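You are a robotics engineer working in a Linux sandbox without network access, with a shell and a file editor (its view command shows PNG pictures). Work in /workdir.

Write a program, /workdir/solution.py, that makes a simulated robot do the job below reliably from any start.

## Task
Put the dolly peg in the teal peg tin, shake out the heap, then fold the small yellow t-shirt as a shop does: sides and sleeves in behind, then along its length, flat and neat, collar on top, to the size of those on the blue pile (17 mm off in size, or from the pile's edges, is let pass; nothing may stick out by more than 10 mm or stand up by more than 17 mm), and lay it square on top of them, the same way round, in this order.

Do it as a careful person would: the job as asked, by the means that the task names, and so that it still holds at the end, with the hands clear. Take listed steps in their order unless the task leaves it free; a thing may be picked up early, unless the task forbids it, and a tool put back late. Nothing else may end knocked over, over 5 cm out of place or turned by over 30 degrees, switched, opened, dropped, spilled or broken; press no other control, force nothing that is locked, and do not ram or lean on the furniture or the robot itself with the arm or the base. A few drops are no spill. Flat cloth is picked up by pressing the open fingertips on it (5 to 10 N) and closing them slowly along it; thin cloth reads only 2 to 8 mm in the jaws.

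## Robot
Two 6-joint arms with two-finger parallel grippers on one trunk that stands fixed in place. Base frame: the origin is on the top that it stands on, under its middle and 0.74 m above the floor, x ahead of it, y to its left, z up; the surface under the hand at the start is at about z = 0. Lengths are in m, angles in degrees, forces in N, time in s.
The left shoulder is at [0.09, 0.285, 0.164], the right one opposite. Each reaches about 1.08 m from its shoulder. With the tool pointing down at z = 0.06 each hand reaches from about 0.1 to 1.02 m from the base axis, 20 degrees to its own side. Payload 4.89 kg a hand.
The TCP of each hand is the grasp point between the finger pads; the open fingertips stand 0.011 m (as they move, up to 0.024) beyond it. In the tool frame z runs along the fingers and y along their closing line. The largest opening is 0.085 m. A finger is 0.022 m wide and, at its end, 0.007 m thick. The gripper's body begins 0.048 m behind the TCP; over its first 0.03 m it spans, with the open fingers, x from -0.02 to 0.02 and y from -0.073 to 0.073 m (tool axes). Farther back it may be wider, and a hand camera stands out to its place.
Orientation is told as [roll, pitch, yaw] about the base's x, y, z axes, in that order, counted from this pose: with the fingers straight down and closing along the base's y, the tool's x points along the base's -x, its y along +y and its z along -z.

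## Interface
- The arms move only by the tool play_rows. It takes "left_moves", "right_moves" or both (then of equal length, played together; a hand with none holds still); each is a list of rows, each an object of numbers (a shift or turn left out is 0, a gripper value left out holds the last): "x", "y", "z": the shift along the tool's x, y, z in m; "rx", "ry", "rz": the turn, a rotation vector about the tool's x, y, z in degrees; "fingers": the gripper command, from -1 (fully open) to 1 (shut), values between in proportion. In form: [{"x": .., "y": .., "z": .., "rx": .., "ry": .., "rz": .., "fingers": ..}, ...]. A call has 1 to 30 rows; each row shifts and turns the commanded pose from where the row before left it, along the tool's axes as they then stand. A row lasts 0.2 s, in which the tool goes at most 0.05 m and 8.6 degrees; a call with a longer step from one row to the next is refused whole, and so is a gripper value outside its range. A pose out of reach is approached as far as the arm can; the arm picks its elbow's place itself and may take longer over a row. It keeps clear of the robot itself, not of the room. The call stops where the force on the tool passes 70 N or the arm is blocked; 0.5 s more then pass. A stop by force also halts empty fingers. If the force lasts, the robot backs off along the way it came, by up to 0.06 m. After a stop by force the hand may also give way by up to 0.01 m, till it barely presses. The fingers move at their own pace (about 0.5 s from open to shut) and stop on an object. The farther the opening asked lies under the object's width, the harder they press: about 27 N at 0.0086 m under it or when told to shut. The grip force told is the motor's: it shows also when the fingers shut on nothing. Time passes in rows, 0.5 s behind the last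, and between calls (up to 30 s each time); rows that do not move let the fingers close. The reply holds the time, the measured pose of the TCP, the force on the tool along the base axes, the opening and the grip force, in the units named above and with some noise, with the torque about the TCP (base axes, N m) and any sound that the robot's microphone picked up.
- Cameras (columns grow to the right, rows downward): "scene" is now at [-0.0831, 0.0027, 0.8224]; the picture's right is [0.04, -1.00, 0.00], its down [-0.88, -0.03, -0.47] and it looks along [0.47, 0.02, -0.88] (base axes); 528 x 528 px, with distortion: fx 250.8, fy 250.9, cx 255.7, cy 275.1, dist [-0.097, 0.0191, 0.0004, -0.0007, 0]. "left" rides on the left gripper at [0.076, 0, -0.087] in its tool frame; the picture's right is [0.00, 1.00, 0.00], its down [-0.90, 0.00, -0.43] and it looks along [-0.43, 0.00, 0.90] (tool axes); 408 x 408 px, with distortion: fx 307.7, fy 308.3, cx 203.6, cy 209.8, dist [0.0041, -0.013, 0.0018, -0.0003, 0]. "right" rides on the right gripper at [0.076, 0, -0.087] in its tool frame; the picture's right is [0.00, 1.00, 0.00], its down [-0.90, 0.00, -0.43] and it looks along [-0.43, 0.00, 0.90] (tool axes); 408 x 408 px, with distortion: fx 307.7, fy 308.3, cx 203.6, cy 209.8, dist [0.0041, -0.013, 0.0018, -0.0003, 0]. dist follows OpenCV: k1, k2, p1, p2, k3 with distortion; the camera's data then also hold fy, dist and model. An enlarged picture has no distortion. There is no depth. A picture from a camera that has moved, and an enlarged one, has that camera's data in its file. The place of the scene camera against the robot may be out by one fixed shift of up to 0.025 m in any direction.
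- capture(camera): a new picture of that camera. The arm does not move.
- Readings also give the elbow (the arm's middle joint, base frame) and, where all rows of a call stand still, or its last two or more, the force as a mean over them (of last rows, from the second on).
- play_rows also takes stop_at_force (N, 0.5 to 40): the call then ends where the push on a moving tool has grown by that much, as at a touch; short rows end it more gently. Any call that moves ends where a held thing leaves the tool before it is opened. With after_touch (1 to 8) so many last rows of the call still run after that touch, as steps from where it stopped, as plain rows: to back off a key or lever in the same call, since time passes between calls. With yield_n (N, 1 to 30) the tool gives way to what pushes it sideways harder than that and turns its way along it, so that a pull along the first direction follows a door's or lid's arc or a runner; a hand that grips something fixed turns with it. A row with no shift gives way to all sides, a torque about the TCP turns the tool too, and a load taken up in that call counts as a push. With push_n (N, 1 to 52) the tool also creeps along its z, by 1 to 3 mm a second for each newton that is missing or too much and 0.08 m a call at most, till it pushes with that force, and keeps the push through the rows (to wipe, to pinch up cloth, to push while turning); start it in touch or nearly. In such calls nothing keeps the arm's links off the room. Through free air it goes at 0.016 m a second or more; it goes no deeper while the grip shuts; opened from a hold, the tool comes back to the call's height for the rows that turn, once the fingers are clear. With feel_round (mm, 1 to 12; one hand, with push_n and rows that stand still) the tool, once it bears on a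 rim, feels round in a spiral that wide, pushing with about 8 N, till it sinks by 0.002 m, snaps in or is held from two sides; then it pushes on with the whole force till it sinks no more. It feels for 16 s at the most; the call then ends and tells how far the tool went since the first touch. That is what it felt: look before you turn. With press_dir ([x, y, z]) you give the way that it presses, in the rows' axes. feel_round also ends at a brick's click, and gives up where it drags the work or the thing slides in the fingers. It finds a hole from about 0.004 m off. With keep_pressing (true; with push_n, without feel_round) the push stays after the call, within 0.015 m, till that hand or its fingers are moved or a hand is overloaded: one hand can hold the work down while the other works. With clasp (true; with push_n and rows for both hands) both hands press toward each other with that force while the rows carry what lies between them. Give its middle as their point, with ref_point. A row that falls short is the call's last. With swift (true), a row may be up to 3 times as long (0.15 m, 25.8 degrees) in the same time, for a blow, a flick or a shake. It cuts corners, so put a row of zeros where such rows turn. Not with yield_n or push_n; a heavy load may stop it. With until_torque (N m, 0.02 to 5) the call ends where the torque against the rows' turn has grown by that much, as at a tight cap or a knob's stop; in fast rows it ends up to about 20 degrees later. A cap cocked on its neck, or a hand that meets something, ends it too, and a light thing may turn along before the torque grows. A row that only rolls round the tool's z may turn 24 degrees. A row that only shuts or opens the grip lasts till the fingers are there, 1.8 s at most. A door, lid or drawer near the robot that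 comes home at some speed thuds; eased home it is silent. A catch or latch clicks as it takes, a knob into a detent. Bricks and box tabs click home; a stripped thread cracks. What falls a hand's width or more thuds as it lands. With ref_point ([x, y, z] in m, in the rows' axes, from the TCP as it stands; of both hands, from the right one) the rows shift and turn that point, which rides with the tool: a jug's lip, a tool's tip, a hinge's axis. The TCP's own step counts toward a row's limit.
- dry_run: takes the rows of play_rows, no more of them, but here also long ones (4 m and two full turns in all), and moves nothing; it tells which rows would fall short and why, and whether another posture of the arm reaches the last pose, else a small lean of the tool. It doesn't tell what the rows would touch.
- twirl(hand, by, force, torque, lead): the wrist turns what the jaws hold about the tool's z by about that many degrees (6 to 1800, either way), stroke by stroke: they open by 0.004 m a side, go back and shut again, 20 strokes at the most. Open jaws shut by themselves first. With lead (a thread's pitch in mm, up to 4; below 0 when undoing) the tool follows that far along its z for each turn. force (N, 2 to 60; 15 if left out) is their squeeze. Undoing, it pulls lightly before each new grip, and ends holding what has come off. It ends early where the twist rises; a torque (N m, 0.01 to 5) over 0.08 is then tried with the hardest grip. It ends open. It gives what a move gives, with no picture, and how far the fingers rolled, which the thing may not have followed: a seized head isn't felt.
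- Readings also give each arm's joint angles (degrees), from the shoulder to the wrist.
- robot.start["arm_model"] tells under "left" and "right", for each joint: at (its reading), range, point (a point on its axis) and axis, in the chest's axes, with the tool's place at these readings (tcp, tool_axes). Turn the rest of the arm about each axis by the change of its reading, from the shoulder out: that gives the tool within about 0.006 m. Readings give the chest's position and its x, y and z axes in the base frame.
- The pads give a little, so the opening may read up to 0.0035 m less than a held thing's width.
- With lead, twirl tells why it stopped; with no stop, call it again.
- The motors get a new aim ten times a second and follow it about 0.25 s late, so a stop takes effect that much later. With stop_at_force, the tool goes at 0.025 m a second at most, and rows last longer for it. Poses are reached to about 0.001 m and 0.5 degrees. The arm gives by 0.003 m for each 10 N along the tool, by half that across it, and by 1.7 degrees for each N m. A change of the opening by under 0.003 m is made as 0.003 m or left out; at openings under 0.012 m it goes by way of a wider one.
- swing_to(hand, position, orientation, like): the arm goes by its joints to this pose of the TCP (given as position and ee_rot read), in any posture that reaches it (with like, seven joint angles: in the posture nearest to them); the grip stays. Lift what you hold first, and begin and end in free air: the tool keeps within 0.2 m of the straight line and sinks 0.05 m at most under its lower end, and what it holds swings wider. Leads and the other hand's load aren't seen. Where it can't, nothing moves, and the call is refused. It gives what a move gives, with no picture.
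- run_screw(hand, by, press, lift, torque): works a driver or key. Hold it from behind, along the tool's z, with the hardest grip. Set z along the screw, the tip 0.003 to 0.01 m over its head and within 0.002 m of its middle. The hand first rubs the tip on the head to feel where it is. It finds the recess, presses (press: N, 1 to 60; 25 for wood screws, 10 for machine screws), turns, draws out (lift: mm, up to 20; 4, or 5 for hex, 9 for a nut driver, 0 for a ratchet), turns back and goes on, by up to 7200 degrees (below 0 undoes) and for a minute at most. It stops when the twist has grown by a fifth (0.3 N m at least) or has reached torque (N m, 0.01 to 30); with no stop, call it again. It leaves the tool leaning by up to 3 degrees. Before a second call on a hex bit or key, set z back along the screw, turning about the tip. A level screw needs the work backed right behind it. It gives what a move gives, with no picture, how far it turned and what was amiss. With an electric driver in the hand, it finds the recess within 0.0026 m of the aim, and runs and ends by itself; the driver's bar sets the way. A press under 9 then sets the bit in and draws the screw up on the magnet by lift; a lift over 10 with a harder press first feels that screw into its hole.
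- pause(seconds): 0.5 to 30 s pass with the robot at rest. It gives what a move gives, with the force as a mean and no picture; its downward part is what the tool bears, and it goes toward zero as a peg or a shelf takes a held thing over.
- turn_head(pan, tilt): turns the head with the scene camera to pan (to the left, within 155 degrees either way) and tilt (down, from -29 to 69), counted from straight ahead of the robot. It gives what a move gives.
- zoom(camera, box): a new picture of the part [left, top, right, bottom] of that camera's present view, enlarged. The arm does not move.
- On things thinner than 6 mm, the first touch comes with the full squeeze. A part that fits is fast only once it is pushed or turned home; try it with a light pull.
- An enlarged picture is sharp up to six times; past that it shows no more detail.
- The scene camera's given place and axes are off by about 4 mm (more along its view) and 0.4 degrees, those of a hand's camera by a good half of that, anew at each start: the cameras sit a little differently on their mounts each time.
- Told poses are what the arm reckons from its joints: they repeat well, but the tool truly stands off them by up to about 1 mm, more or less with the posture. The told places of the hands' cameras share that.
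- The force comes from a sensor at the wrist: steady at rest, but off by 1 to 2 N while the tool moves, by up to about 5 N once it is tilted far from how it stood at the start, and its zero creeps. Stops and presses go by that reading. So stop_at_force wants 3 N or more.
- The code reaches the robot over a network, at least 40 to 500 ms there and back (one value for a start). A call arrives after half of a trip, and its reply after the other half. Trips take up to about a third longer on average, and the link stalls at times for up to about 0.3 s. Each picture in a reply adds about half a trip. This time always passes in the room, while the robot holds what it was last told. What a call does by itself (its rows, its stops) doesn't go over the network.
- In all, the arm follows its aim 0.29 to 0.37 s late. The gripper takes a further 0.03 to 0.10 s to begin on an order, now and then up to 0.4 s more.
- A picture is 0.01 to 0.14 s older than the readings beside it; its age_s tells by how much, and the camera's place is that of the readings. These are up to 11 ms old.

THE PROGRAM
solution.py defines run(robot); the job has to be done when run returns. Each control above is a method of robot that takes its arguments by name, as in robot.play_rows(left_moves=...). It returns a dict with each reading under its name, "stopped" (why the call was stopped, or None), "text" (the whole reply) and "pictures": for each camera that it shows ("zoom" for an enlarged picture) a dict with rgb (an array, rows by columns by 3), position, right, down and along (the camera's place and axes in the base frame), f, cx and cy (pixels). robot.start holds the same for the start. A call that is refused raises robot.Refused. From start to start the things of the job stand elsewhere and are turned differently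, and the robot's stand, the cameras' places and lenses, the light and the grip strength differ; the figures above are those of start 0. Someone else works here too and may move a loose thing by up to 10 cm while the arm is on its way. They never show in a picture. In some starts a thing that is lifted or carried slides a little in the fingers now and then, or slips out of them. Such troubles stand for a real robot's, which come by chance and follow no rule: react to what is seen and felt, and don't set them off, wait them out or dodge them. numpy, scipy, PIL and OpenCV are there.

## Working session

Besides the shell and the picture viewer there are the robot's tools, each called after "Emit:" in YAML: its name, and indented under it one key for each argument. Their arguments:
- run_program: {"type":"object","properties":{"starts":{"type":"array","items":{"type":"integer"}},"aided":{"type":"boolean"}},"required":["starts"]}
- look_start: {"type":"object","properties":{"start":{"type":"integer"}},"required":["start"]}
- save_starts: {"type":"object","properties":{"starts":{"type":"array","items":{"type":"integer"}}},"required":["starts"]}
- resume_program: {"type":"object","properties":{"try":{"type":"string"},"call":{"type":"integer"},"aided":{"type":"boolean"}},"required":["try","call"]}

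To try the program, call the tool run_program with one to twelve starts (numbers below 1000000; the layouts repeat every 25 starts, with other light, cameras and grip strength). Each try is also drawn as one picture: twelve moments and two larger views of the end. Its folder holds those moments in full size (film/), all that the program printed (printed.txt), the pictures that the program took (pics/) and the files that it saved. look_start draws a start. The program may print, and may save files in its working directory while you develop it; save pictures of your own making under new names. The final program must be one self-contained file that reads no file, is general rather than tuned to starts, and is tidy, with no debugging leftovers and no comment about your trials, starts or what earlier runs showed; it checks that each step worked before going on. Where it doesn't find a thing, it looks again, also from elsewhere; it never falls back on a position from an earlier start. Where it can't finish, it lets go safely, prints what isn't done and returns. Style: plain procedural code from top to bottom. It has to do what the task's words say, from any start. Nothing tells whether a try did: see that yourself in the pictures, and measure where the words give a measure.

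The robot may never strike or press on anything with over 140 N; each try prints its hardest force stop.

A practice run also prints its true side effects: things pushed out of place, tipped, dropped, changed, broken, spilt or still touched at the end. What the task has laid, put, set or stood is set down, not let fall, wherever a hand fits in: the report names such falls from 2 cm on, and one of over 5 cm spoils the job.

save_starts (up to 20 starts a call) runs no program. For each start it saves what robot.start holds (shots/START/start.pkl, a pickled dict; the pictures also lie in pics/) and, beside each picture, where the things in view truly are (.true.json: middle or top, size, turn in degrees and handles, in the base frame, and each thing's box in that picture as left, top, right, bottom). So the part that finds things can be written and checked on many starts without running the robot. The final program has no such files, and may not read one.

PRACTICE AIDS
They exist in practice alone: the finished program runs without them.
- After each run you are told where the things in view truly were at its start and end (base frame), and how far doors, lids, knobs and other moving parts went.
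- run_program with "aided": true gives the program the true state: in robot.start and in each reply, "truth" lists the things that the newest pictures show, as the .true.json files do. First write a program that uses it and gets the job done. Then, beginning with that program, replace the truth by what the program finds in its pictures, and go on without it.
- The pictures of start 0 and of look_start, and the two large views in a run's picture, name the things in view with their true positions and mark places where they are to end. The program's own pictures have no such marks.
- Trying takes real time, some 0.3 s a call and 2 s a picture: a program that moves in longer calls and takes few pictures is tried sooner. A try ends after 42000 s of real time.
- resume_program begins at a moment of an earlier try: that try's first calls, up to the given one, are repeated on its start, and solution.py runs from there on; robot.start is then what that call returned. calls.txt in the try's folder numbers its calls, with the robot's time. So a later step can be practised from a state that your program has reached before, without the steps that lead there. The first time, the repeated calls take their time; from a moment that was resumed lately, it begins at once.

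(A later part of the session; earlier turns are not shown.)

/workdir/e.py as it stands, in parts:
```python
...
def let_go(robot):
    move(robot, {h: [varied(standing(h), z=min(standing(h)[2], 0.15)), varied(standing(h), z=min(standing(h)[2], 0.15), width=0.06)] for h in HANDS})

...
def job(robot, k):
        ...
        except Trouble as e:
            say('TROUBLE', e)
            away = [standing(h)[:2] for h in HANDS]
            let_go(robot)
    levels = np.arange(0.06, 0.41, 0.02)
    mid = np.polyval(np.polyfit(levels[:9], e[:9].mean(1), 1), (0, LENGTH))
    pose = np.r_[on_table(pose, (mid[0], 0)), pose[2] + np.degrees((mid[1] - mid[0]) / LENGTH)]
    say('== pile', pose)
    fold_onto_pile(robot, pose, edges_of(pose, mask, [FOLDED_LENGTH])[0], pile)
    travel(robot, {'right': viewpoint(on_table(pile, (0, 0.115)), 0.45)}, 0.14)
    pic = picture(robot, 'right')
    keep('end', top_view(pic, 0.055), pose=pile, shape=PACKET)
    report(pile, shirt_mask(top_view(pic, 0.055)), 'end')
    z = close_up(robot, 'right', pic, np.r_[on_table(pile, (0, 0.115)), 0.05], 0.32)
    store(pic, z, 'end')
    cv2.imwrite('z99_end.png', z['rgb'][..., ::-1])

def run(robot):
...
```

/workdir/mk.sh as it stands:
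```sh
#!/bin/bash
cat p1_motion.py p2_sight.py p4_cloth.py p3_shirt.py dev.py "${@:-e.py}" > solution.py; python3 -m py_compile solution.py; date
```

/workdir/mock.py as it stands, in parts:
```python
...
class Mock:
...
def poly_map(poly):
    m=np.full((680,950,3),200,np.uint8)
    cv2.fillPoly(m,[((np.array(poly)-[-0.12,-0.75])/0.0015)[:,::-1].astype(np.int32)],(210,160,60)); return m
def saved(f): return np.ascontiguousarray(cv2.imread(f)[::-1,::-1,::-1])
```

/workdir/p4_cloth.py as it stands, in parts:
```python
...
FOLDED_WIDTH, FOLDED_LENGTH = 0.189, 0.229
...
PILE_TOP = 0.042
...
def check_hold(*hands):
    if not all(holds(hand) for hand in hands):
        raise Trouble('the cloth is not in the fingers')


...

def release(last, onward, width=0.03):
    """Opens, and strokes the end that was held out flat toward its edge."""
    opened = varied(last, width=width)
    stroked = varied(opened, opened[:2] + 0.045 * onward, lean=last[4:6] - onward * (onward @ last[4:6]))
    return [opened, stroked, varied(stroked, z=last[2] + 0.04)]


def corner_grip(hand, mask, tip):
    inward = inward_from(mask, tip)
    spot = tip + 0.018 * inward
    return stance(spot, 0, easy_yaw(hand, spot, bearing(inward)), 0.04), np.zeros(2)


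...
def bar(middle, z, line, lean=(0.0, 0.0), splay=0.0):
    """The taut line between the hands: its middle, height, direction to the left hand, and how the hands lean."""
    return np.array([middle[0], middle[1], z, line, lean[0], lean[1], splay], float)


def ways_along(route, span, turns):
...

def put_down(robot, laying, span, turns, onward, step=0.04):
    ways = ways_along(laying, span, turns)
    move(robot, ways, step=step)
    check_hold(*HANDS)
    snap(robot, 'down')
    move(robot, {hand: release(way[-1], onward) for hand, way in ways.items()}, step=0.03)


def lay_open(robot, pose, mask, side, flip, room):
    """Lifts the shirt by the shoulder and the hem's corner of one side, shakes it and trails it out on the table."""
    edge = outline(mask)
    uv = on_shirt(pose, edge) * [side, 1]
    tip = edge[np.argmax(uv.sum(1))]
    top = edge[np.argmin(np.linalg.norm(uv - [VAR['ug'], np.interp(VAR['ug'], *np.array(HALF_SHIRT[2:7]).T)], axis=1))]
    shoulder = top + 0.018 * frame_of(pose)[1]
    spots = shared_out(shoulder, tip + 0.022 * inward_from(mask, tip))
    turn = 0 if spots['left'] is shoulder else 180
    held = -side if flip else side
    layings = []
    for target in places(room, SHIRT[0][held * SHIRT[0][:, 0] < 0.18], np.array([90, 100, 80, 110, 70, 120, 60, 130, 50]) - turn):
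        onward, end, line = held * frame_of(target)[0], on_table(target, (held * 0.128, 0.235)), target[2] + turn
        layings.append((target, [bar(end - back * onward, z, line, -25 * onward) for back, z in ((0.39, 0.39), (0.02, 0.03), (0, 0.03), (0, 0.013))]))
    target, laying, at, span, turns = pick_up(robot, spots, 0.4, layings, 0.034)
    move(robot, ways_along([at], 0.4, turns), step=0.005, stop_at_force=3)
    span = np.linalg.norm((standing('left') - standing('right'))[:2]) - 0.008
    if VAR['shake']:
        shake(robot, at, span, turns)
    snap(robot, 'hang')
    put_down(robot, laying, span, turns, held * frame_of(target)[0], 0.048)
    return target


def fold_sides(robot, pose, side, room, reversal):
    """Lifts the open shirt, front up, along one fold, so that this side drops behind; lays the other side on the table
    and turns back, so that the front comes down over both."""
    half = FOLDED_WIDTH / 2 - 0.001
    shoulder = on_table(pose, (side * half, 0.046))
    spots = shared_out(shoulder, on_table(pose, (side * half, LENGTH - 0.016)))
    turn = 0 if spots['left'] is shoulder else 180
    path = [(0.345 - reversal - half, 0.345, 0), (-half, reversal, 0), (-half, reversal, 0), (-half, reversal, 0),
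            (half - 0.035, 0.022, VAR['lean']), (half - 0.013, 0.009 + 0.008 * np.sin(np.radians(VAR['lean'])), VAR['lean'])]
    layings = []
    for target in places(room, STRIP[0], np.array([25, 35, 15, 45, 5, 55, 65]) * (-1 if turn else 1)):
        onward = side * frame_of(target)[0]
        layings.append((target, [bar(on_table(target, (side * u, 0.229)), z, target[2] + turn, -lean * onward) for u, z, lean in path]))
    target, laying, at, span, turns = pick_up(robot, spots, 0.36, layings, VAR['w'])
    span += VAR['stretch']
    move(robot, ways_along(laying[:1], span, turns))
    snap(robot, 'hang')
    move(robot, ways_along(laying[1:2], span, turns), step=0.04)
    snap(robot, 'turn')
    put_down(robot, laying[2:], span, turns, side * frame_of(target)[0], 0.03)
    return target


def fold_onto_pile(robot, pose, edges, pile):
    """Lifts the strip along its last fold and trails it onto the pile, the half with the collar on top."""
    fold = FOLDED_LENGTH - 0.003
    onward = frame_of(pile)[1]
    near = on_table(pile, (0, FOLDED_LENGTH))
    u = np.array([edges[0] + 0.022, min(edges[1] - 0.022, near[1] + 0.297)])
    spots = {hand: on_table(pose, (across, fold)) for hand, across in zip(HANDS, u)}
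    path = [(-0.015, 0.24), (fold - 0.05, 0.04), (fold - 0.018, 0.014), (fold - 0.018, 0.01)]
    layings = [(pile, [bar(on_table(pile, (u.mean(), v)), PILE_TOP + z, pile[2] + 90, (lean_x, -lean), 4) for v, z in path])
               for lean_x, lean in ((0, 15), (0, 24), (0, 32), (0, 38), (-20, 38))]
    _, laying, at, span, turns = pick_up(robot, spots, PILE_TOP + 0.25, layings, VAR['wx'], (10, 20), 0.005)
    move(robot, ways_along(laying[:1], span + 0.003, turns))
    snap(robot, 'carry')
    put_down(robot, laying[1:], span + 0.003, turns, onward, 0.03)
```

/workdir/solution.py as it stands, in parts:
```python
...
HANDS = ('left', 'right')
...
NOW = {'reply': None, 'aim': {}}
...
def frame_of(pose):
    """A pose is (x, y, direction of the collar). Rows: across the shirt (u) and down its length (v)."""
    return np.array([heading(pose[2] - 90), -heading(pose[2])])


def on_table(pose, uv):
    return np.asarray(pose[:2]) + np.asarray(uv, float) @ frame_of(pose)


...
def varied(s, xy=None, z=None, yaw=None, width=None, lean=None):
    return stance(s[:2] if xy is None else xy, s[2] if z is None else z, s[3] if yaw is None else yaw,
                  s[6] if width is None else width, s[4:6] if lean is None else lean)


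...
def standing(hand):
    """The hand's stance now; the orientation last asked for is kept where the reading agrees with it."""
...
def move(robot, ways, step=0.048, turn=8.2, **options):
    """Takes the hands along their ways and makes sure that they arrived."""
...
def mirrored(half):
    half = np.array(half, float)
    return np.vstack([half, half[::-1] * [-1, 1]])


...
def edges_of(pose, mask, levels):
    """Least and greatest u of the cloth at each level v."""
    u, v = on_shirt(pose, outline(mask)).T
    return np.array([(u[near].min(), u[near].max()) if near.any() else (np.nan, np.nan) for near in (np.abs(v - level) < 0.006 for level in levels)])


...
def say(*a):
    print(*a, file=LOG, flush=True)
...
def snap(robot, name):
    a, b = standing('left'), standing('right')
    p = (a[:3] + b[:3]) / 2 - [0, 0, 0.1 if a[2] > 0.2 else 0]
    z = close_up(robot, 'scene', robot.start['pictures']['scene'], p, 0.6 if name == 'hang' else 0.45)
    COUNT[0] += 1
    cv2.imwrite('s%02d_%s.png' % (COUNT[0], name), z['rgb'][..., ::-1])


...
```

```bash
cd /workdir; python3 - <<'EOF'
s=open('p4_cloth.py').read()
a=s.index('def release'); b=s.index('def corner_grip')
s=s[:a]+s[b:]
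s=s.replace('''def put_down(robot, laying, span, turns, onward, step=0.04):
    ways = ways_along(laying, span, turns)
    move(robot, ways, step=step)
    check_hold(*HANDS)
    snap(robot, 'down')
    move(robot, {hand: release(way[-1], onward) for hand, way in ways.items()}, step=0.03)
''','''def stroked(laying, onward):
    """The laying with an end in which the opened fingers stroke the fold that they held out flat, and rise."""
    last = laying[-1]
    lean = last[4:6] - onward * (onward @ last[4:6])
    return laying + [bar(last[:2] + 0.034 * onward, last[2] + rise, last[3], lean, last[6]) for rise in (0.001, 0.05)]


def put_down(robot, laying, span, turns, step=0.04):
    ways = ways_along(laying, span, turns)
    move(robot, {hand: way[:-2] for hand, way in ways.items()}, step=step)
    check_hold(*HANDS)
    snap(robot, 'down')
    move(robot, {hand: [varied(s, width=0.03) for s in way[-3:-2] * 2 + way[-2:]] for hand, way in ways.items()}, step=0.025)
''')
s=s.replace("layings.append((target, [bar(end - back * onward, z, line, -25 * onward) for back, z in ((0.39, 0.39), (0.02, 0.03), (0, 0.03), (0, 0.013))]))",
"path = ((0.39, 0.39), (0.02, 0.03), (0, 0.03), (0, 0.012))\n        layings.append((target, stroked([bar(end - back * onward, z, line, -25 * onward) for back, z in path], onward)))")
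s=s.replace("put_down(robot, laying, span, turns, held * frame_of(target)[0], 0.048)","put_down(robot, laying, span, turns, 0.048)")
s=s.replace("layings.append((target, [bar(on_table(target, (side * u, 0.229)), z, target[2] + turn, -lean * onward) for u, z, lean in path]))",
"layings.append((target, stroked([bar(on_table(target, (side * u, 0.229)), z, target[2] + turn, -lean * onward) for u, z, lean in path], onward)))")
s=s.replace("put_down(robot, laying[2:], span, turns, side * frame_of(target)[0], 0.03)","put_down(robot, laying[2:], span, turns, 0.03)")
s=s.replace("(fold - 0.018, 0.014), (fold - 0.018, 0.01)]","(fold - 0.016, 0.02), (fold - 0.016, 0.014)]")
s=s.replace("layings = [(pile, [bar(on_table(pile, (u.mean(), v)), PILE_TOP + z, pile[2] + 90, (lean_x, -lean), 4) for v, z in path])","layings = [(pile, stroked([bar(on_table(pile, (u.mean(), v)), PILE_TOP + z, pile[2] + 90, (lean_x, -lean), 4) for v, z in path], onward))")
s=s.replace("put_down(robot, laying[1:], span + 0.003, turns, onward, 0.03)","put_down(robot, laying[1:], span + 0.003, turns, 0.03)")
open('p4_cloth.py','w').write(s)
s=open('e.py').read()
s=s.replace("""    fold_onto_pile(robot, pose, edges_of(pose, mask, [FOLDED_LENGTH])[0], pile)
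""","""    try:
        fold_onto_pile(robot, pose, edges_of(pose, mask, [FOLDED_LENGTH])[0], pile)
    except Trouble as e:
        say('TROUBLE', e)
        let_go(robot)
    move(robot, {h: [varied(standing(h), xy=standing(h)[:2] + [0.15, 0.03], z=0.2)] for h in HANDS})
""")
open('e.py','w').write(s)
EOF
./mk.sh ghost.py
cat > tmp/t.py <<'EOF'
import sys,os; sys.path.insert(0,'/workdir'); os.chdir('/workdir')
from mock import *
import solution as S
os.chdir('tmp')
def scene(poly):
    m=poly_map(poly); m[566:]=40
    cv2.fillPoly(m,[((np.array([(0.11,-0.3),(0.34,-0.3),(0.34,-0.1),(0.11,-0.1)])-[-0.12,-0.75])/0.0015)[:,::-1].astype(np.int32)],(90,130,190))
    cv2.fillPoly(m,[((np.array([(0.35,0.28),(0.6,0.28),(0.6,0.5),(0.35,0.5)])-[-0.12,-0.75])/0.0015)[:,::-1].astype(np.int32)],(150,125,90))
    return m
T=S.mirrored(S.HALF_SHIRT); P=np.array([0.39,0.2,114])
def clip(P,lo,hi,vmax=1): return S.on_table(P,np.c_[np.clip(T[:,0],lo,hi),np.minimum(T[:,1],vmax)])
seq=[scene([(0.5,-0.27),(0.45,0.0),(0.6,0.02)]),scene([(0.5,-0.5),(0.45,-0.03),(0.6,-0.1)]),saved('../runs/010_start2/v03_c.png'),scene(clip(P,-1,.153)),None]
sv=S.survey; fs=S.fold_sides
def fold_sides(*a):
    t=fs(*a); seq[-1]=scene(clip(t,-.095,.095)); return t
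S.fold_sides=fold_sides
def survey(robot,*a):
    robot.n+=1; robot.maps=[seq[min(robot.n,len(seq)-1)]]; return sv(robot,*a)
S.survey=survey
S.face_up=lambda pose: M.n==3
os.chdir('..')
for k in map(int,sys.argv[1:]):
    S.NOW['aim']={}
    M=Mock(k,seq[:1]); M.n=-1; os.chdir('tmp'); S.run(M); os.chdir('..'); print(k,M.t,M.bad)
EOF
./mk.sh e.py; python3 tmp/t.py 0 5 | grep -v ARMS; grep -v "^   dry" log.txt | tail -32 | cut -c1-200
```

```text
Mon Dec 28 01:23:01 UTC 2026
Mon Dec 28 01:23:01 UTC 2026
0 122.19999999999999 0
5 124.8 0
  t=74.0 l [0.3781, 0.2719, 0.085] [0, 0, -100] w=0.0300 F=[0, 0, 0] r [0.3102, -0.1143, 0.0851] [0, 0, 80] w=0.0300 F=[0, 0, 0]  
target [   0.46283929   -0.18074886 -100.        ]
  t=77.8 l [0.3358, 0.0, 0.5471] [0, -3, 0] w=0.0850 F=[0, 0, 0] r [0.4203, -0.48, 0.2728] [0, 0, 0] w=0.0850 F=[0, 0, 0]  
   TRUTH {'centre': [0.165, 0.209, 0.033], 'corners': [[0.072, 0.27, 0.01], [0.149, 0.099, 0.008], [0.251, 0.136, 0.028], [0.184, 0.298, 0.007]], 'top_z': 0.111, 'own_corners': [[0.097, 0.209, 0.001],
FIT [  0.389   0.2   113.878] score 0.80 area 0.1303 up True -1 {'neck': 0.98, 'hem': 0.97, 'shoulder': 0.97, 'sleeve': 0.98, 'flank': 0.99}
KEEP 33 fit
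== sides -1
  t=82.0 l [0.322, 0.1198, 0.029] [0, 0, 114] w=0.0400 F=[0, 0, 0] r [0.4698, -0.2149, 0.0289] [0, 0, 114] w=0.0400 F=[0, 0, 0]  
  t=84.6 l [0.3219, 0.1197, 0.024] [0, 0, 114] w=0.0030 F=[0, 0, 0] r [0.4701, -0.2149, 0.0239] [0, 0, 114] w=0.0030 F=[0, 0, 0]  
  t=89.6 l [0.6468, 0.0474, 0.383] [0, 0, 15] w=0.0030 F=[0, 0, 0] r [0.2939, -0.0473, 0.3833] [0, 0, 15] w=0.0030 F=[0, 0, 0]  
  t=91.2 l [0.6136, 0.2108, 0.368] [0, 0, 15] w=0.0030 F=[0, 0, 0] r [0.2563, 0.115, 0.3681] [0, 0, 15] w=0.0030 F=[0, 0, 0]  
  t=93.4 l [0.6584, 0.0437, 0.195] [0, 0, 15] w=0.0030 F=[0, 0, 0] r [0.3008, -0.0521, 0.1949] [0, 0, 15] w=0.0030 F=[0, 0, 0]  
  t=96.4 l [0.6112, 0.2201, 0.0334] [-22, 0, 15] w=0.0030 F=[0, 0, 0] r [0.2535, 0.1243, 0.0334] [-22, 0, 15] w=0.0030 F=[0, 0, 0]  
  t=98.6 l [0.6046, 0.2446, 0.0849] [0, 0, 15] w=0.0300 F=[0, 0, 0] r [0.2473, 0.1489, 0.085] [0, 0, 15] w=0.0300 F=[0, 0, 0]  
target [ 0.67670813  0.14538728 15.        ]
  t=102.8 l [0.3357, -0.0, 0.5471] [0, -3, 0] w=0.0850 F=[0, 0, 0] r [0.4203, -0.48, 0.2727] [0, 0, 0] w=0.0850 F=[0, 0, 0]  
   TRUTH {'centre': [0.165, 0.209, 0.033], 'corners': [[0.072, 0.27, 0.01], [0.149, 0.099, 0.008], [0.251, 0.136, 0.028], [0.184, 0.298, 0.007]], 'top_z': 0.111, 'own_corners': [[0.097, 0.209, 0.001],
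KEEP 40 strip
PROFILE strip [ 0.677  0.145 15.   ] lo [-92. -95. -95. -94. -94. -94. -94. -94. -95. -94.] hi [95. 96. 95. 95. 95. 95. 96. 95. 96. 96.] v 3.0 430.0
== pile [ 0.67468083  0.14367904 14.79014471]
  t=106.8 l [0.4366, 0.16, 0.0336] [0, -10, -75] w=0.0500 F=[0, 0, 0] r [0.4732, 0.0202, 0.0334] [0, -10, 105] w=0.0500 F=[0, 0, 0]  
  t=109.4 l [0.4367, 0.1599, 0.0286] [0, -10, -75] w=0.0030 F=[0, 0, 0] r [0.4735, 0.0202, 0.0284] [0, -10, 105] w=0.0030 F=[0, 0, 0]  
  t=111.8 l [0.4674, 0.0723, 0.3166] [0, -10, -88] w=0.0030 F=[0, 0, 0] r [0.4731, -0.0722, 0.3166] [0, -10, 92] w=0.0030 F=[0, 0, 0]  
  t=113.8 l [0.3518, -0.143, 0.3073] [-1, -19, -88] w=0.0030 F=[0, 0, 0] r [0.3568, -0.2855, 0.3069] [1, 11, 92] w=0.0030 F=[0, 0, 0]  
  t=117.2 l [0.1269, -0.1509, 0.0813] [-1, -19, -88] w=0.0030 F=[0, 0, 0] r [0.1315, -0.2934, 0.081] [1, 11, 92] w=0.0030 F=[0, 0, 0]  
  t=119.2 l [0.0928, -0.152, 0.1313] [0, -19, -88] w=0.0300 F=[0, 0, 0] r [0.0979, -0.2946, 0.1308] [0, 11, 92] w=0.0300 F=[0, 0, 0]  
  t=120.8 l [0.2428, -0.122, 0.2218] [0, -19, -88] w=0.0300 F=[0, 0, 0] r [0.248, -0.2646, 0.2223] [0, 11, 92] w=0.0300 F=[0, 0, 0]  
  t=124.8 l [0.42, 0.48, 0.273] [0, 0, 0] w=0.0850 F=[0, 0, 0] r [0.2757, -0.2291, 0.3462] [0, 15, 0] w=0.0850 F=[0, 0, 0]  
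   TRUTH {'centre': [0.165, 0.209, 0.033], 'corners': [[0.072, 0.27, 0.01], [0.149, 0.099, 0.008], [0.251, 0.136, 0.028], [0.184, 0.298, 0.007]], 'top_z': 0.111, 'own_corners': [[0.097, 0.209, 0.001],
KEEP 45 end
PROFILE end [ 0.339 -0.225  2.   ] lo [-264. -261.   nan   nan   nan   nan   nan   nan   nan   nan] hi [-150. -234.   nan   nan   nan   nan   nan   nan   nan   nan] v -268.0 80.0
1798420984.77557
```

Emit:
run_program:
  starts: [0,1,2,3,4,5,6,7,8,9,10,11]
  aided: true

```text
start 0: the program ran to its end; ended at 146 s after 62 calls; force stops 0; side effects: none; picture: runs/018_start0/film.png
truly, at the start (base frame, m): dolly peg middle [0.024, -0.074, 0.008], turned 3.0 degrees; tin top [0.031, -0.22, 0.004], turned -91.0 degrees; small yellow t-shirt middle [0.165, 0.209, 0.033], its own corners (two of the hem, then the upper outer ends) [[0.097, 0.209, 0.001], [0.156, 0.211, 0.001], [0.199, 0.11, 0.001], [0.11, 0.287, 0.001]], the middle of its top edge [0.254, 0.203, 0.008], 19% lying open; ironing basket middle [0.435, 0.408, 0.023], turned -1.0 degrees; folded blue t-shirt middle [0.211, -0.188, 0.031], turned -87.0 degrees; folded blue t-shirt middle [0.222, -0.183, 0.01], turned -90.0 degrees
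truly, at the end (base frame, m): dolly peg middle [0.024, -0.074, 0.008], turned 3.0 degrees; tin top [0.031, -0.22, 0.004], turned -91.0 degrees; small yellow t-shirt middle [0.198, -0.192, 0.055], its own corners (two of the hem, then the upper outer ends) [[0.291, -0.138, 0.048], [0.255, -0.285, 0.017], [0.279, -0.211, 0.05], [0.25, -0.195, 0.046]], the middle of its top edge [0.301, -0.149, 0.048], 32% lying open; ironing basket middle [0.435, 0.408, 0.023], turned -1.0 degrees; folded blue t-shirt middle [0.211, -0.188, 0.031], turned -87.0 degrees; folded blue t-shirt middle [0.222, -0.183, 0.01], turned -90.0 degrees; teal peg tin middle [0.031, -0.22, 0.02], turned -91.0 degrees

start 1: the program ran to its end; ended at 206 s after 80 calls; force stops 0; side effects: none; picture: runs/018_start1/film.png
truly, at the start (base frame, m): dolly peg middle [0.028, -0.093, 0.008], turned 12.0 degrees; tin top [0.023, -0.232, 0.004], turned -80.0 degrees; small yellow t-shirt middle [0.165, 0.209, 0.033], its own corners (two of the hem, then the upper outer ends) [[0.097, 0.209, 0.001], [0.156, 0.211, 0.001], [0.199, 0.11, 0.001], [0.11, 0.287, 0.001]], the middle of its top edge [0.254, 0.203, 0.008], 19% lying open; ironing basket middle [0.509, 0.389, 0.023], turned -11.0 degrees
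truly, at the end (base frame, m): dolly peg middle [0.028, -0.093, 0.008], turned 12.0 degrees; tin top [0.023, -0.232, 0.004], turned -80.0 degrees; small yellow t-shirt middle [0.205, -0.243, 0.055], its own corners (two of the hem, then the upper outer ends) [[0.26, -0.131, 0.055], [0.292, -0.32, 0.029], [0.292, -0.293, 0.048], [0.264, -0.224, 0.049]], the middle of its top edge [0.315, -0.234, 0.045], 31% lying open; ironing basket middle [0.509, 0.389, 0.023], turned -11.0 degrees; folded blue t-shirt middle [0.224, -0.223, 0.031], turned -83.0 degrees; folded blue t-shirt middle [0.236, -0.214, 0.01], turned -86.0 degrees; teal peg tin middle [0.023, -0.232, 0.02], turned -80.0 degrees

start 2: the program ran to its end; ended at 157 s after 46 calls; force stops 0; side effects: none; picture: runs/018_start2/film.png
truly, at the start (base frame, m): dolly peg middle [0.031, -0.093, 0.008], turned -26.0 degrees; tin top [0.007, -0.216, 0.004], turned -88.0 degrees; small yellow t-shirt middle [0.155, 0.191, 0.033], its own corners (two of the hem, then the upper outer ends) [[0.223, 0.191, 0.001], [0.164, 0.189, 0.001], [0.121, 0.29, 0.001], [0.21, 0.113, 0.001]], the middle of its top edge [0.066, 0.197, 0.008], 19% lying open; ironing basket middle [0.484, 0.385, 0.023], turned -13.0 degrees; folded blue t-shirt middle [0.216, -0.197, 0.031], turned -93.0 degrees; folded blue t-shirt middle [0.226, -0.196, 0.01], turned -95.0 degrees
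truly, at the end (base frame, m): dolly peg middle [0.031, -0.093, 0.008], turned -26.0 degrees; tin top [0.007, -0.216, 0.004], turned -88.0 degrees; small yellow t-shirt middle [0.549, -0.066, 0.007], its own corners (two of the hem, then the upper outer ends) [[0.413, -0.234, 0.003], [0.634, -0.299, 0.004], [0.625, 0.026, 0.001], [0.437, 0.052, 0.001]], the middle of its top edge [0.57, 0.132, 0.003], 72% lying open; folded blue t-shirt middle [0.216, -0.197, 0.031], turned -93.0 degrees; folded blue t-shirt middle [0.226, -0.196, 0.01], turned -95.0 degrees

start 3: the program ran to its end; ended at 216 s after 78 calls; force stops 0; side effects: none; picture: runs/018_start3/film.png
truly, at the start (base frame, m): dolly peg middle [0.027, -0.102, 0.008], turned 1.0 degrees; tin top [0.022, -0.228, 0.004], turned -83.0 degrees; small yellow t-shirt middle [0.155, 0.191, 0.033], its own corners (two of the hem, then the upper outer ends) [[0.223, 0.191, 0.001], [0.164, 0.189, 0.001], [0.121, 0.29, 0.001], [0.21, 0.113, 0.001]], the middle of its top edge [0.066, 0.197, 0.008], 19% lying open; ironing basket middle [0.466, 0.421, 0.023], turned 1.0 degrees
truly, at the end (base frame, m): dolly peg middle [0.027, -0.102, 0.008], turned 1.0 degrees; tin top [0.022, -0.228, 0.004], turned -83.0 degrees; small yellow t-shirt middle [0.501, -0.066, 0.006], its own corners (two of the hem, then the upper outer ends) [[0.595, -0.044, 0.018], [0.428, 0.193, 0.006], [0.648, 0.047, 0.001], [0.399, -0.306, 0.004]], the middle of its top edge [0.619, -0.194, 0.002], 62% lying open; folded blue t-shirt middle [0.222, -0.214, 0.031], turned -92.0 degrees; folded blue t-shirt middle [0.232, -0.212, 0.01], turned -94.0 degrees

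start 4: the program ran to its end; ended at 161 s after 78 calls; force stops 0; side effects: none; picture: runs/018_start4/film.png
truly, at the start (base frame, m): dolly peg middle [0.031, -0.103, 0.008], turned -40.0 degrees; tin top [0.012, -0.235, 0.004], turned -90.0 degrees; small yellow t-shirt middle [0.165, 0.209, 0.033], its own corners (two of the hem, then the upper outer ends) [[0.097, 0.209, 0.001], [0.156, 0.211, 0.001], [0.199, 0.11, 0.001], [0.11, 0.287, 0.001]], the middle of its top edge [0.254, 0.203, 0.008], 19% lying open; ironing basket middle [0.464, 0.404, 0.023], turned 2.0 degrees
truly, at the end (base frame, m): dolly peg middle [0.031, -0.103, 0.008], turned -40.0 degrees; tin top [0.012, -0.235, 0.004], turned -90.0 degrees; small yellow t-shirt middle [0.212, -0.236, 0.053], its own corners (two of the hem, then the upper outer ends) [[0.275, -0.148, 0.022], [0.247, -0.334, 0.025], [0.281, -0.278, 0.043], [0.265, -0.134, 0.012]], the middle of its top edge [0.321, -0.253, 0.044], 35% lying open; ironing basket middle [0.464, 0.404, 0.023], turned 2.0 degrees; folded blue t-shirt middle [0.219, -0.237, 0.031], turned -95.0 degrees; folded blue t-shirt middle [0.229, -0.239, 0.01], turned -97.0 degrees; teal peg tin middle [0.012, -0.235, 0.02], turned -90.0 degrees

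start 5: the program ran to its end; ended at 141 s after 45 calls; force stops 0; side effects: none; picture: runs/018_start5/film.png
truly, at the start (base frame, m): dolly peg middle [0.01, -0.095, 0.008], turned -20.0 degrees; tin top [0.003, -0.218, 0.004], turned -98.0 degrees; small yellow t-shirt middle [0.165, 0.209, 0.033], its own corners (two of the hem, then the upper outer ends) [[0.097, 0.209, 0.001], [0.156, 0.211, 0.001], [0.199, 0.11, 0.001], [0.11, 0.287, 0.001]], the middle of its top edge [0.254, 0.203, 0.008], 19% lying open; ironing basket middle [0.537, 0.415, 0.023], turned 10.0 degrees; folded blue t-shirt middle [0.225, -0.229, 0.031], turned -88.0 degrees; folded blue t-shirt middle [0.235, -0.225, 0.01], turned -91.0 degrees
truly, at the end (base frame, m): dolly peg middle [0.01, -0.095, 0.008], turned -20.0 degrees; tin top [0.003, -0.218, 0.004], turned -98.0 degrees; small yellow t-shirt middle [0.48, -0.044, 0.011], its own corners (two of the hem, then the upper outer ends) [[0.525, -0.247, 0.002], [0.527, -0.217, 0.002], [0.43, 0.072, 0.014], [0.646, -0.029, 0.01]], the middle of its top edge [0.469, 0.103, 0.012], 57% lying open; folded blue t-shirt middle [0.225, -0.229, 0.031], turned -88.0 degrees; folded blue t-shirt middle [0.235, -0.225, 0.01], turned -91.0 degrees

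start 6: the program ran to its end; ended at 212 s after 87 calls; force stops 0; side effects: none; picture: runs/018_start6/film.png
truly, at the start (base frame, m): dolly peg middle [0.034, -0.078, 0.008], turned -6.0 degrees; tin top [0.005, -0.207, 0.004], turned -97.0 degrees; small yellow t-shirt middle [0.155, 0.191, 0.033], its own corners (two of the hem, then the upper outer ends) [[0.223, 0.191, 0.001], [0.164, 0.189, 0.001], [0.121, 0.29, 0.001], [0.21, 0.113, 0.001]], the middle of its top edge [0.066, 0.197, 0.008], 19% lying open; ironing basket middle [0.491, 0.396, 0.023], turned -5.0 degrees; folded blue t-shirt middle [0.221, -0.206, 0.031], turned -89.0 degrees
truly, at the end (base frame, m): dolly peg middle [0.034, -0.078, 0.008], turned -6.0 degrees; tin top [0.005, -0.207, 0.004], turned -97.0 degrees; small yellow t-shirt middle [0.207, -0.23, 0.051], its own corners (two of the hem, then the upper outer ends) [[0.281, -0.17, 0.043], [0.278, -0.301, 0.038], [0.26, -0.311, 0.006], [0.255, -0.23, 0.053]], the middle of its top edge [0.338, -0.204, 0.06], 35% lying open; ironing basket middle [0.482, 0.414, 0.023], turned -4.0 degrees; folded blue t-shirt middle [0.221, -0.206, 0.031], turned -89.0 degrees; folded blue t-shirt middle [0.231, -0.202, 0.01], turned -91.0 degrees; teal peg tin middle [0.005, -0.207, 0.02], turned -97.0 degrees

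start 7: the program ran to its end; ended at 243 s after 96 calls; force stops 0; side effects: none; picture: runs/018_start7/film.png
truly, at the start (base frame, m): dolly peg middle [0.014, -0.091, 0.008], turned -9.0 degrees; tin top [0.021, -0.218, 0.004], turned -89.0 degrees; small yellow t-shirt middle [0.155, 0.191, 0.033], its own corners (two of the hem, then the upper outer ends) [[0.223, 0.191, 0.001], [0.164, 0.189, 0.001], [0.121, 0.29, 0.001], [0.21, 0.113, 0.001]], the middle of its top edge [0.066, 0.197, 0.008], 19% lying open; ironing basket middle [0.51, 0.43, 0.023], turned -4.0 degrees; folded blue t-shirt middle [0.222, -0.212, 0.031], turned -86.0 degrees; folded blue t-shirt middle [0.234, -0.205, 0.01], turned -88.0 degrees
truly, at the end (base frame, m): dolly peg middle [0.014, -0.091, 0.008], turned -9.0 degrees; tin top [0.021, -0.218, 0.004], turned -89.0 degrees; small yellow t-shirt middle [0.204, -0.238, 0.054], its own corners (two of the hem, then the upper outer ends) [[0.255, -0.133, 0.051], [0.289, -0.32, 0.006], [0.285, -0.266, 0.043], [0.241, -0.256, 0.058]], the middle of its top edge [0.312, -0.234, 0.044], 30% lying open; ironing basket middle [0.51, 0.43, 0.023], turned -4.0 degrees; folded blue t-shirt middle [0.222, -0.212, 0.031], turned -86.0 degrees; folded blue t-shirt middle [0.234, -0.205, 0.01], turned -88.0 degrees; teal peg tin middle [0.021, -0.218, 0.02], turned -89.0 degrees

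start 8: the program ran to its end; ended at 237 s after 85 calls; force stops 0; side effects: none; picture: runs/018_start8/film.png
truly, at the start (base frame, m): dolly peg middle [0.016, -0.097, 0.008], turned -32.0 degrees; tin top [0.015, -0.228, 0.004], turned -108.0 degrees; small yellow t-shirt middle [0.155, 0.191, 0.033], its own corners (two of the hem, then the upper outer ends) [[0.223, 0.191, 0.001], [0.164, 0.189, 0.001], [0.121, 0.29, 0.001], [0.21, 0.113, 0.001]], the middle of its top edge [0.066, 0.197, 0.008], 19% lying open; ironing basket middle [0.474, 0.381, 0.023], turned -13.0 degrees; folded blue t-shirt middle [0.221, -0.219, 0.031], turned -92.0 degrees; folded blue t-shirt middle [0.232, -0.218, 0.01], turned -94.0 degrees
truly, at the end (base frame, m): dolly peg middle [0.016, -0.097, 0.008], turned -32.0 degrees; tin top [0.015, -0.228, 0.004], turned -108.0 degrees; small yellow t-shirt middle [0.472, -0.009, 0.008], its own corners (two of the hem, then the upper outer ends) [[0.258, 0.064, 0.002], [0.246, 0.037, 0.002], [0.597, 0.002, 0.005], [0.54, -0.098, 0.001]], the middle of its top edge [0.65, -0.086, 0.004], 46% lying open; folded blue t-shirt middle [0.221, -0.219, 0.031], turned -92.0 degrees; folded blue t-shirt middle [0.232, -0.218, 0.01], turned -94.0 degrees

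start 9: the program ran to its end; ended at 185 s after 59 calls; force stops 0; side effects: none; picture: runs/018_start9/film.png
truly, at the start (base frame, m): dolly peg middle [0.018, -0.101, 0.008], turned -33.0 degrees; tin top [0.006, -0.23, 0.004], turned -81.0 degrees; small yellow t-shirt middle [0.165, 0.209, 0.033], its own corners (two of the hem, then the upper outer ends) [[0.097, 0.209, 0.001], [0.156, 0.211, 0.001], [0.199, 0.11, 0.001], [0.11, 0.287, 0.001]], the middle of its top edge [0.254, 0.203, 0.008], 19% lying open; ironing basket middle [0.475, 0.408, 0.023], turned -9.0 degrees; folded blue t-shirt middle [0.222, -0.18, 0.031], turned -86.0 degrees; folded blue t-shirt middle [0.234, -0.174, 0.01], turned -89.0 degrees
truly, at the end (base frame, m): dolly peg middle [0.018, -0.101, 0.008], turned -33.0 degrees; tin top [0.006, -0.23, 0.004], turned -81.0 degrees; small yellow t-shirt middle [0.466, -0.064, 0.013], its own corners (two of the hem, then the upper outer ends) [[0.419, -0.218, 0.013], [0.419, -0.04, 0.039], [0.611, 0.095, 0.002], [0.57, -0.04, 0.002]], the middle of its top edge [0.419, 0.095, 0.002], 37% lying open; folded blue t-shirt middle [0.203, -0.196, 0.031], turned -89.0 degrees; folded blue t-shirt middle [0.222, -0.191, 0.01], turned -92.0 degrees

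start 10: the program ran to its end; ended at 240 s after 90 calls; force stops 0; side effects: none; picture: runs/018_start10/film.png
truly, at the start (base frame, m): dolly peg middle [0.035, -0.089, 0.008], turned -26.0 degrees; tin top [0.027, -0.243, 0.004], turned -89.0 degrees; small yellow t-shirt middle [0.155, 0.191, 0.033], its own corners (two of the hem, then the upper outer ends) [[0.223, 0.191, 0.001], [0.164, 0.189, 0.001], [0.121, 0.29, 0.001], [0.21, 0.113, 0.001]], the middle of its top edge [0.066, 0.197, 0.008], 19% lying open; ironing basket middle [0.488, 0.42, 0.023], turned 2.0 degrees; folded blue t-shirt middle [0.219, -0.235, 0.031], turned -88.0 degrees; folded blue t-shirt middle [0.229, -0.231, 0.01], turned -91.0 degrees
truly, at the end (base frame, m): dolly peg middle [0.035, -0.089, 0.008], turned -26.0 degrees; tin top [0.027, -0.243, 0.004], turned -89.0 degrees; small yellow t-shirt middle [0.455, 0.016, 0.005], its own corners (two of the hem, then the upper outer ends) [[0.609, 0.193, 0.002], [0.416, 0.268, 0.016], [0.414, -0.06, 0.013], [0.647, -0.155, 0.001]], the middle of its top edge [0.384, -0.166, 0.002], 77% lying open; folded blue t-shirt middle [0.219, -0.236, 0.031], turned -88.0 degrees; folded blue t-shirt middle [0.228, -0.231, 0.01], turned -91.0 degrees

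start 11: the program ran to its end; ended at 143 s after 45 calls; force stops 0; side effects: none; picture: runs/018_start11/film.png
truly, at the start (base frame, m): dolly peg middle [0.028, -0.091, 0.008], turned -29.0 degrees; tin top [0.032, -0.237, 0.004], turned -86.0 degrees; small yellow t-shirt middle [0.155, 0.191, 0.033], its own corners (two of the hem, then the upper outer ends) [[0.223, 0.191, 0.001], [0.164, 0.189, 0.001], [0.121, 0.29, 0.001], [0.21, 0.113, 0.001]], the middle of its top edge [0.066, 0.197, 0.008], 19% lying open; ironing basket middle [0.522, 0.419, 0.023], turned -8.0 degrees; folded blue t-shirt middle [0.223, -0.207, 0.031], turned -80.0 degrees; folded blue t-shirt middle [0.234, -0.195, 0.01], turned -83.0 degrees
truly, at the end (base frame, m): dolly peg middle [0.028, -0.091, 0.008], turned -29.0 degrees; tin top [0.032, -0.237, 0.004], turned -86.0 degrees; small yellow t-shirt middle [0.49, -0.111, 0.008], its own corners (two of the hem, then the upper outer ends) [[0.404, 0.151, 0.014], [0.64, -0.013, 0.012], [0.472, -0.192, 0.023], [0.643, -0.068, 0.005]], the middle of its top edge [0.478, -0.273, 0.002], 47% lying open; folded blue t-shirt middle [0.223, -0.207, 0.031], turned -80.0 degrees; folded blue t-shirt middle [0.234, -0.195, 0.01], turned -83.0 degrees
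```

```bash
cd /workdir; python3 vm.py 018 'fit|v.*strip' 0.55 0 1 2 3 4 5; cp tmp/a.png tmp/b.png; python3 vm.py 018 'fit|v.*strip' 0.55 6 7 8 9 10 11
```

```text
(1320, 1518, 3)
(1320, 1771, 3)
```

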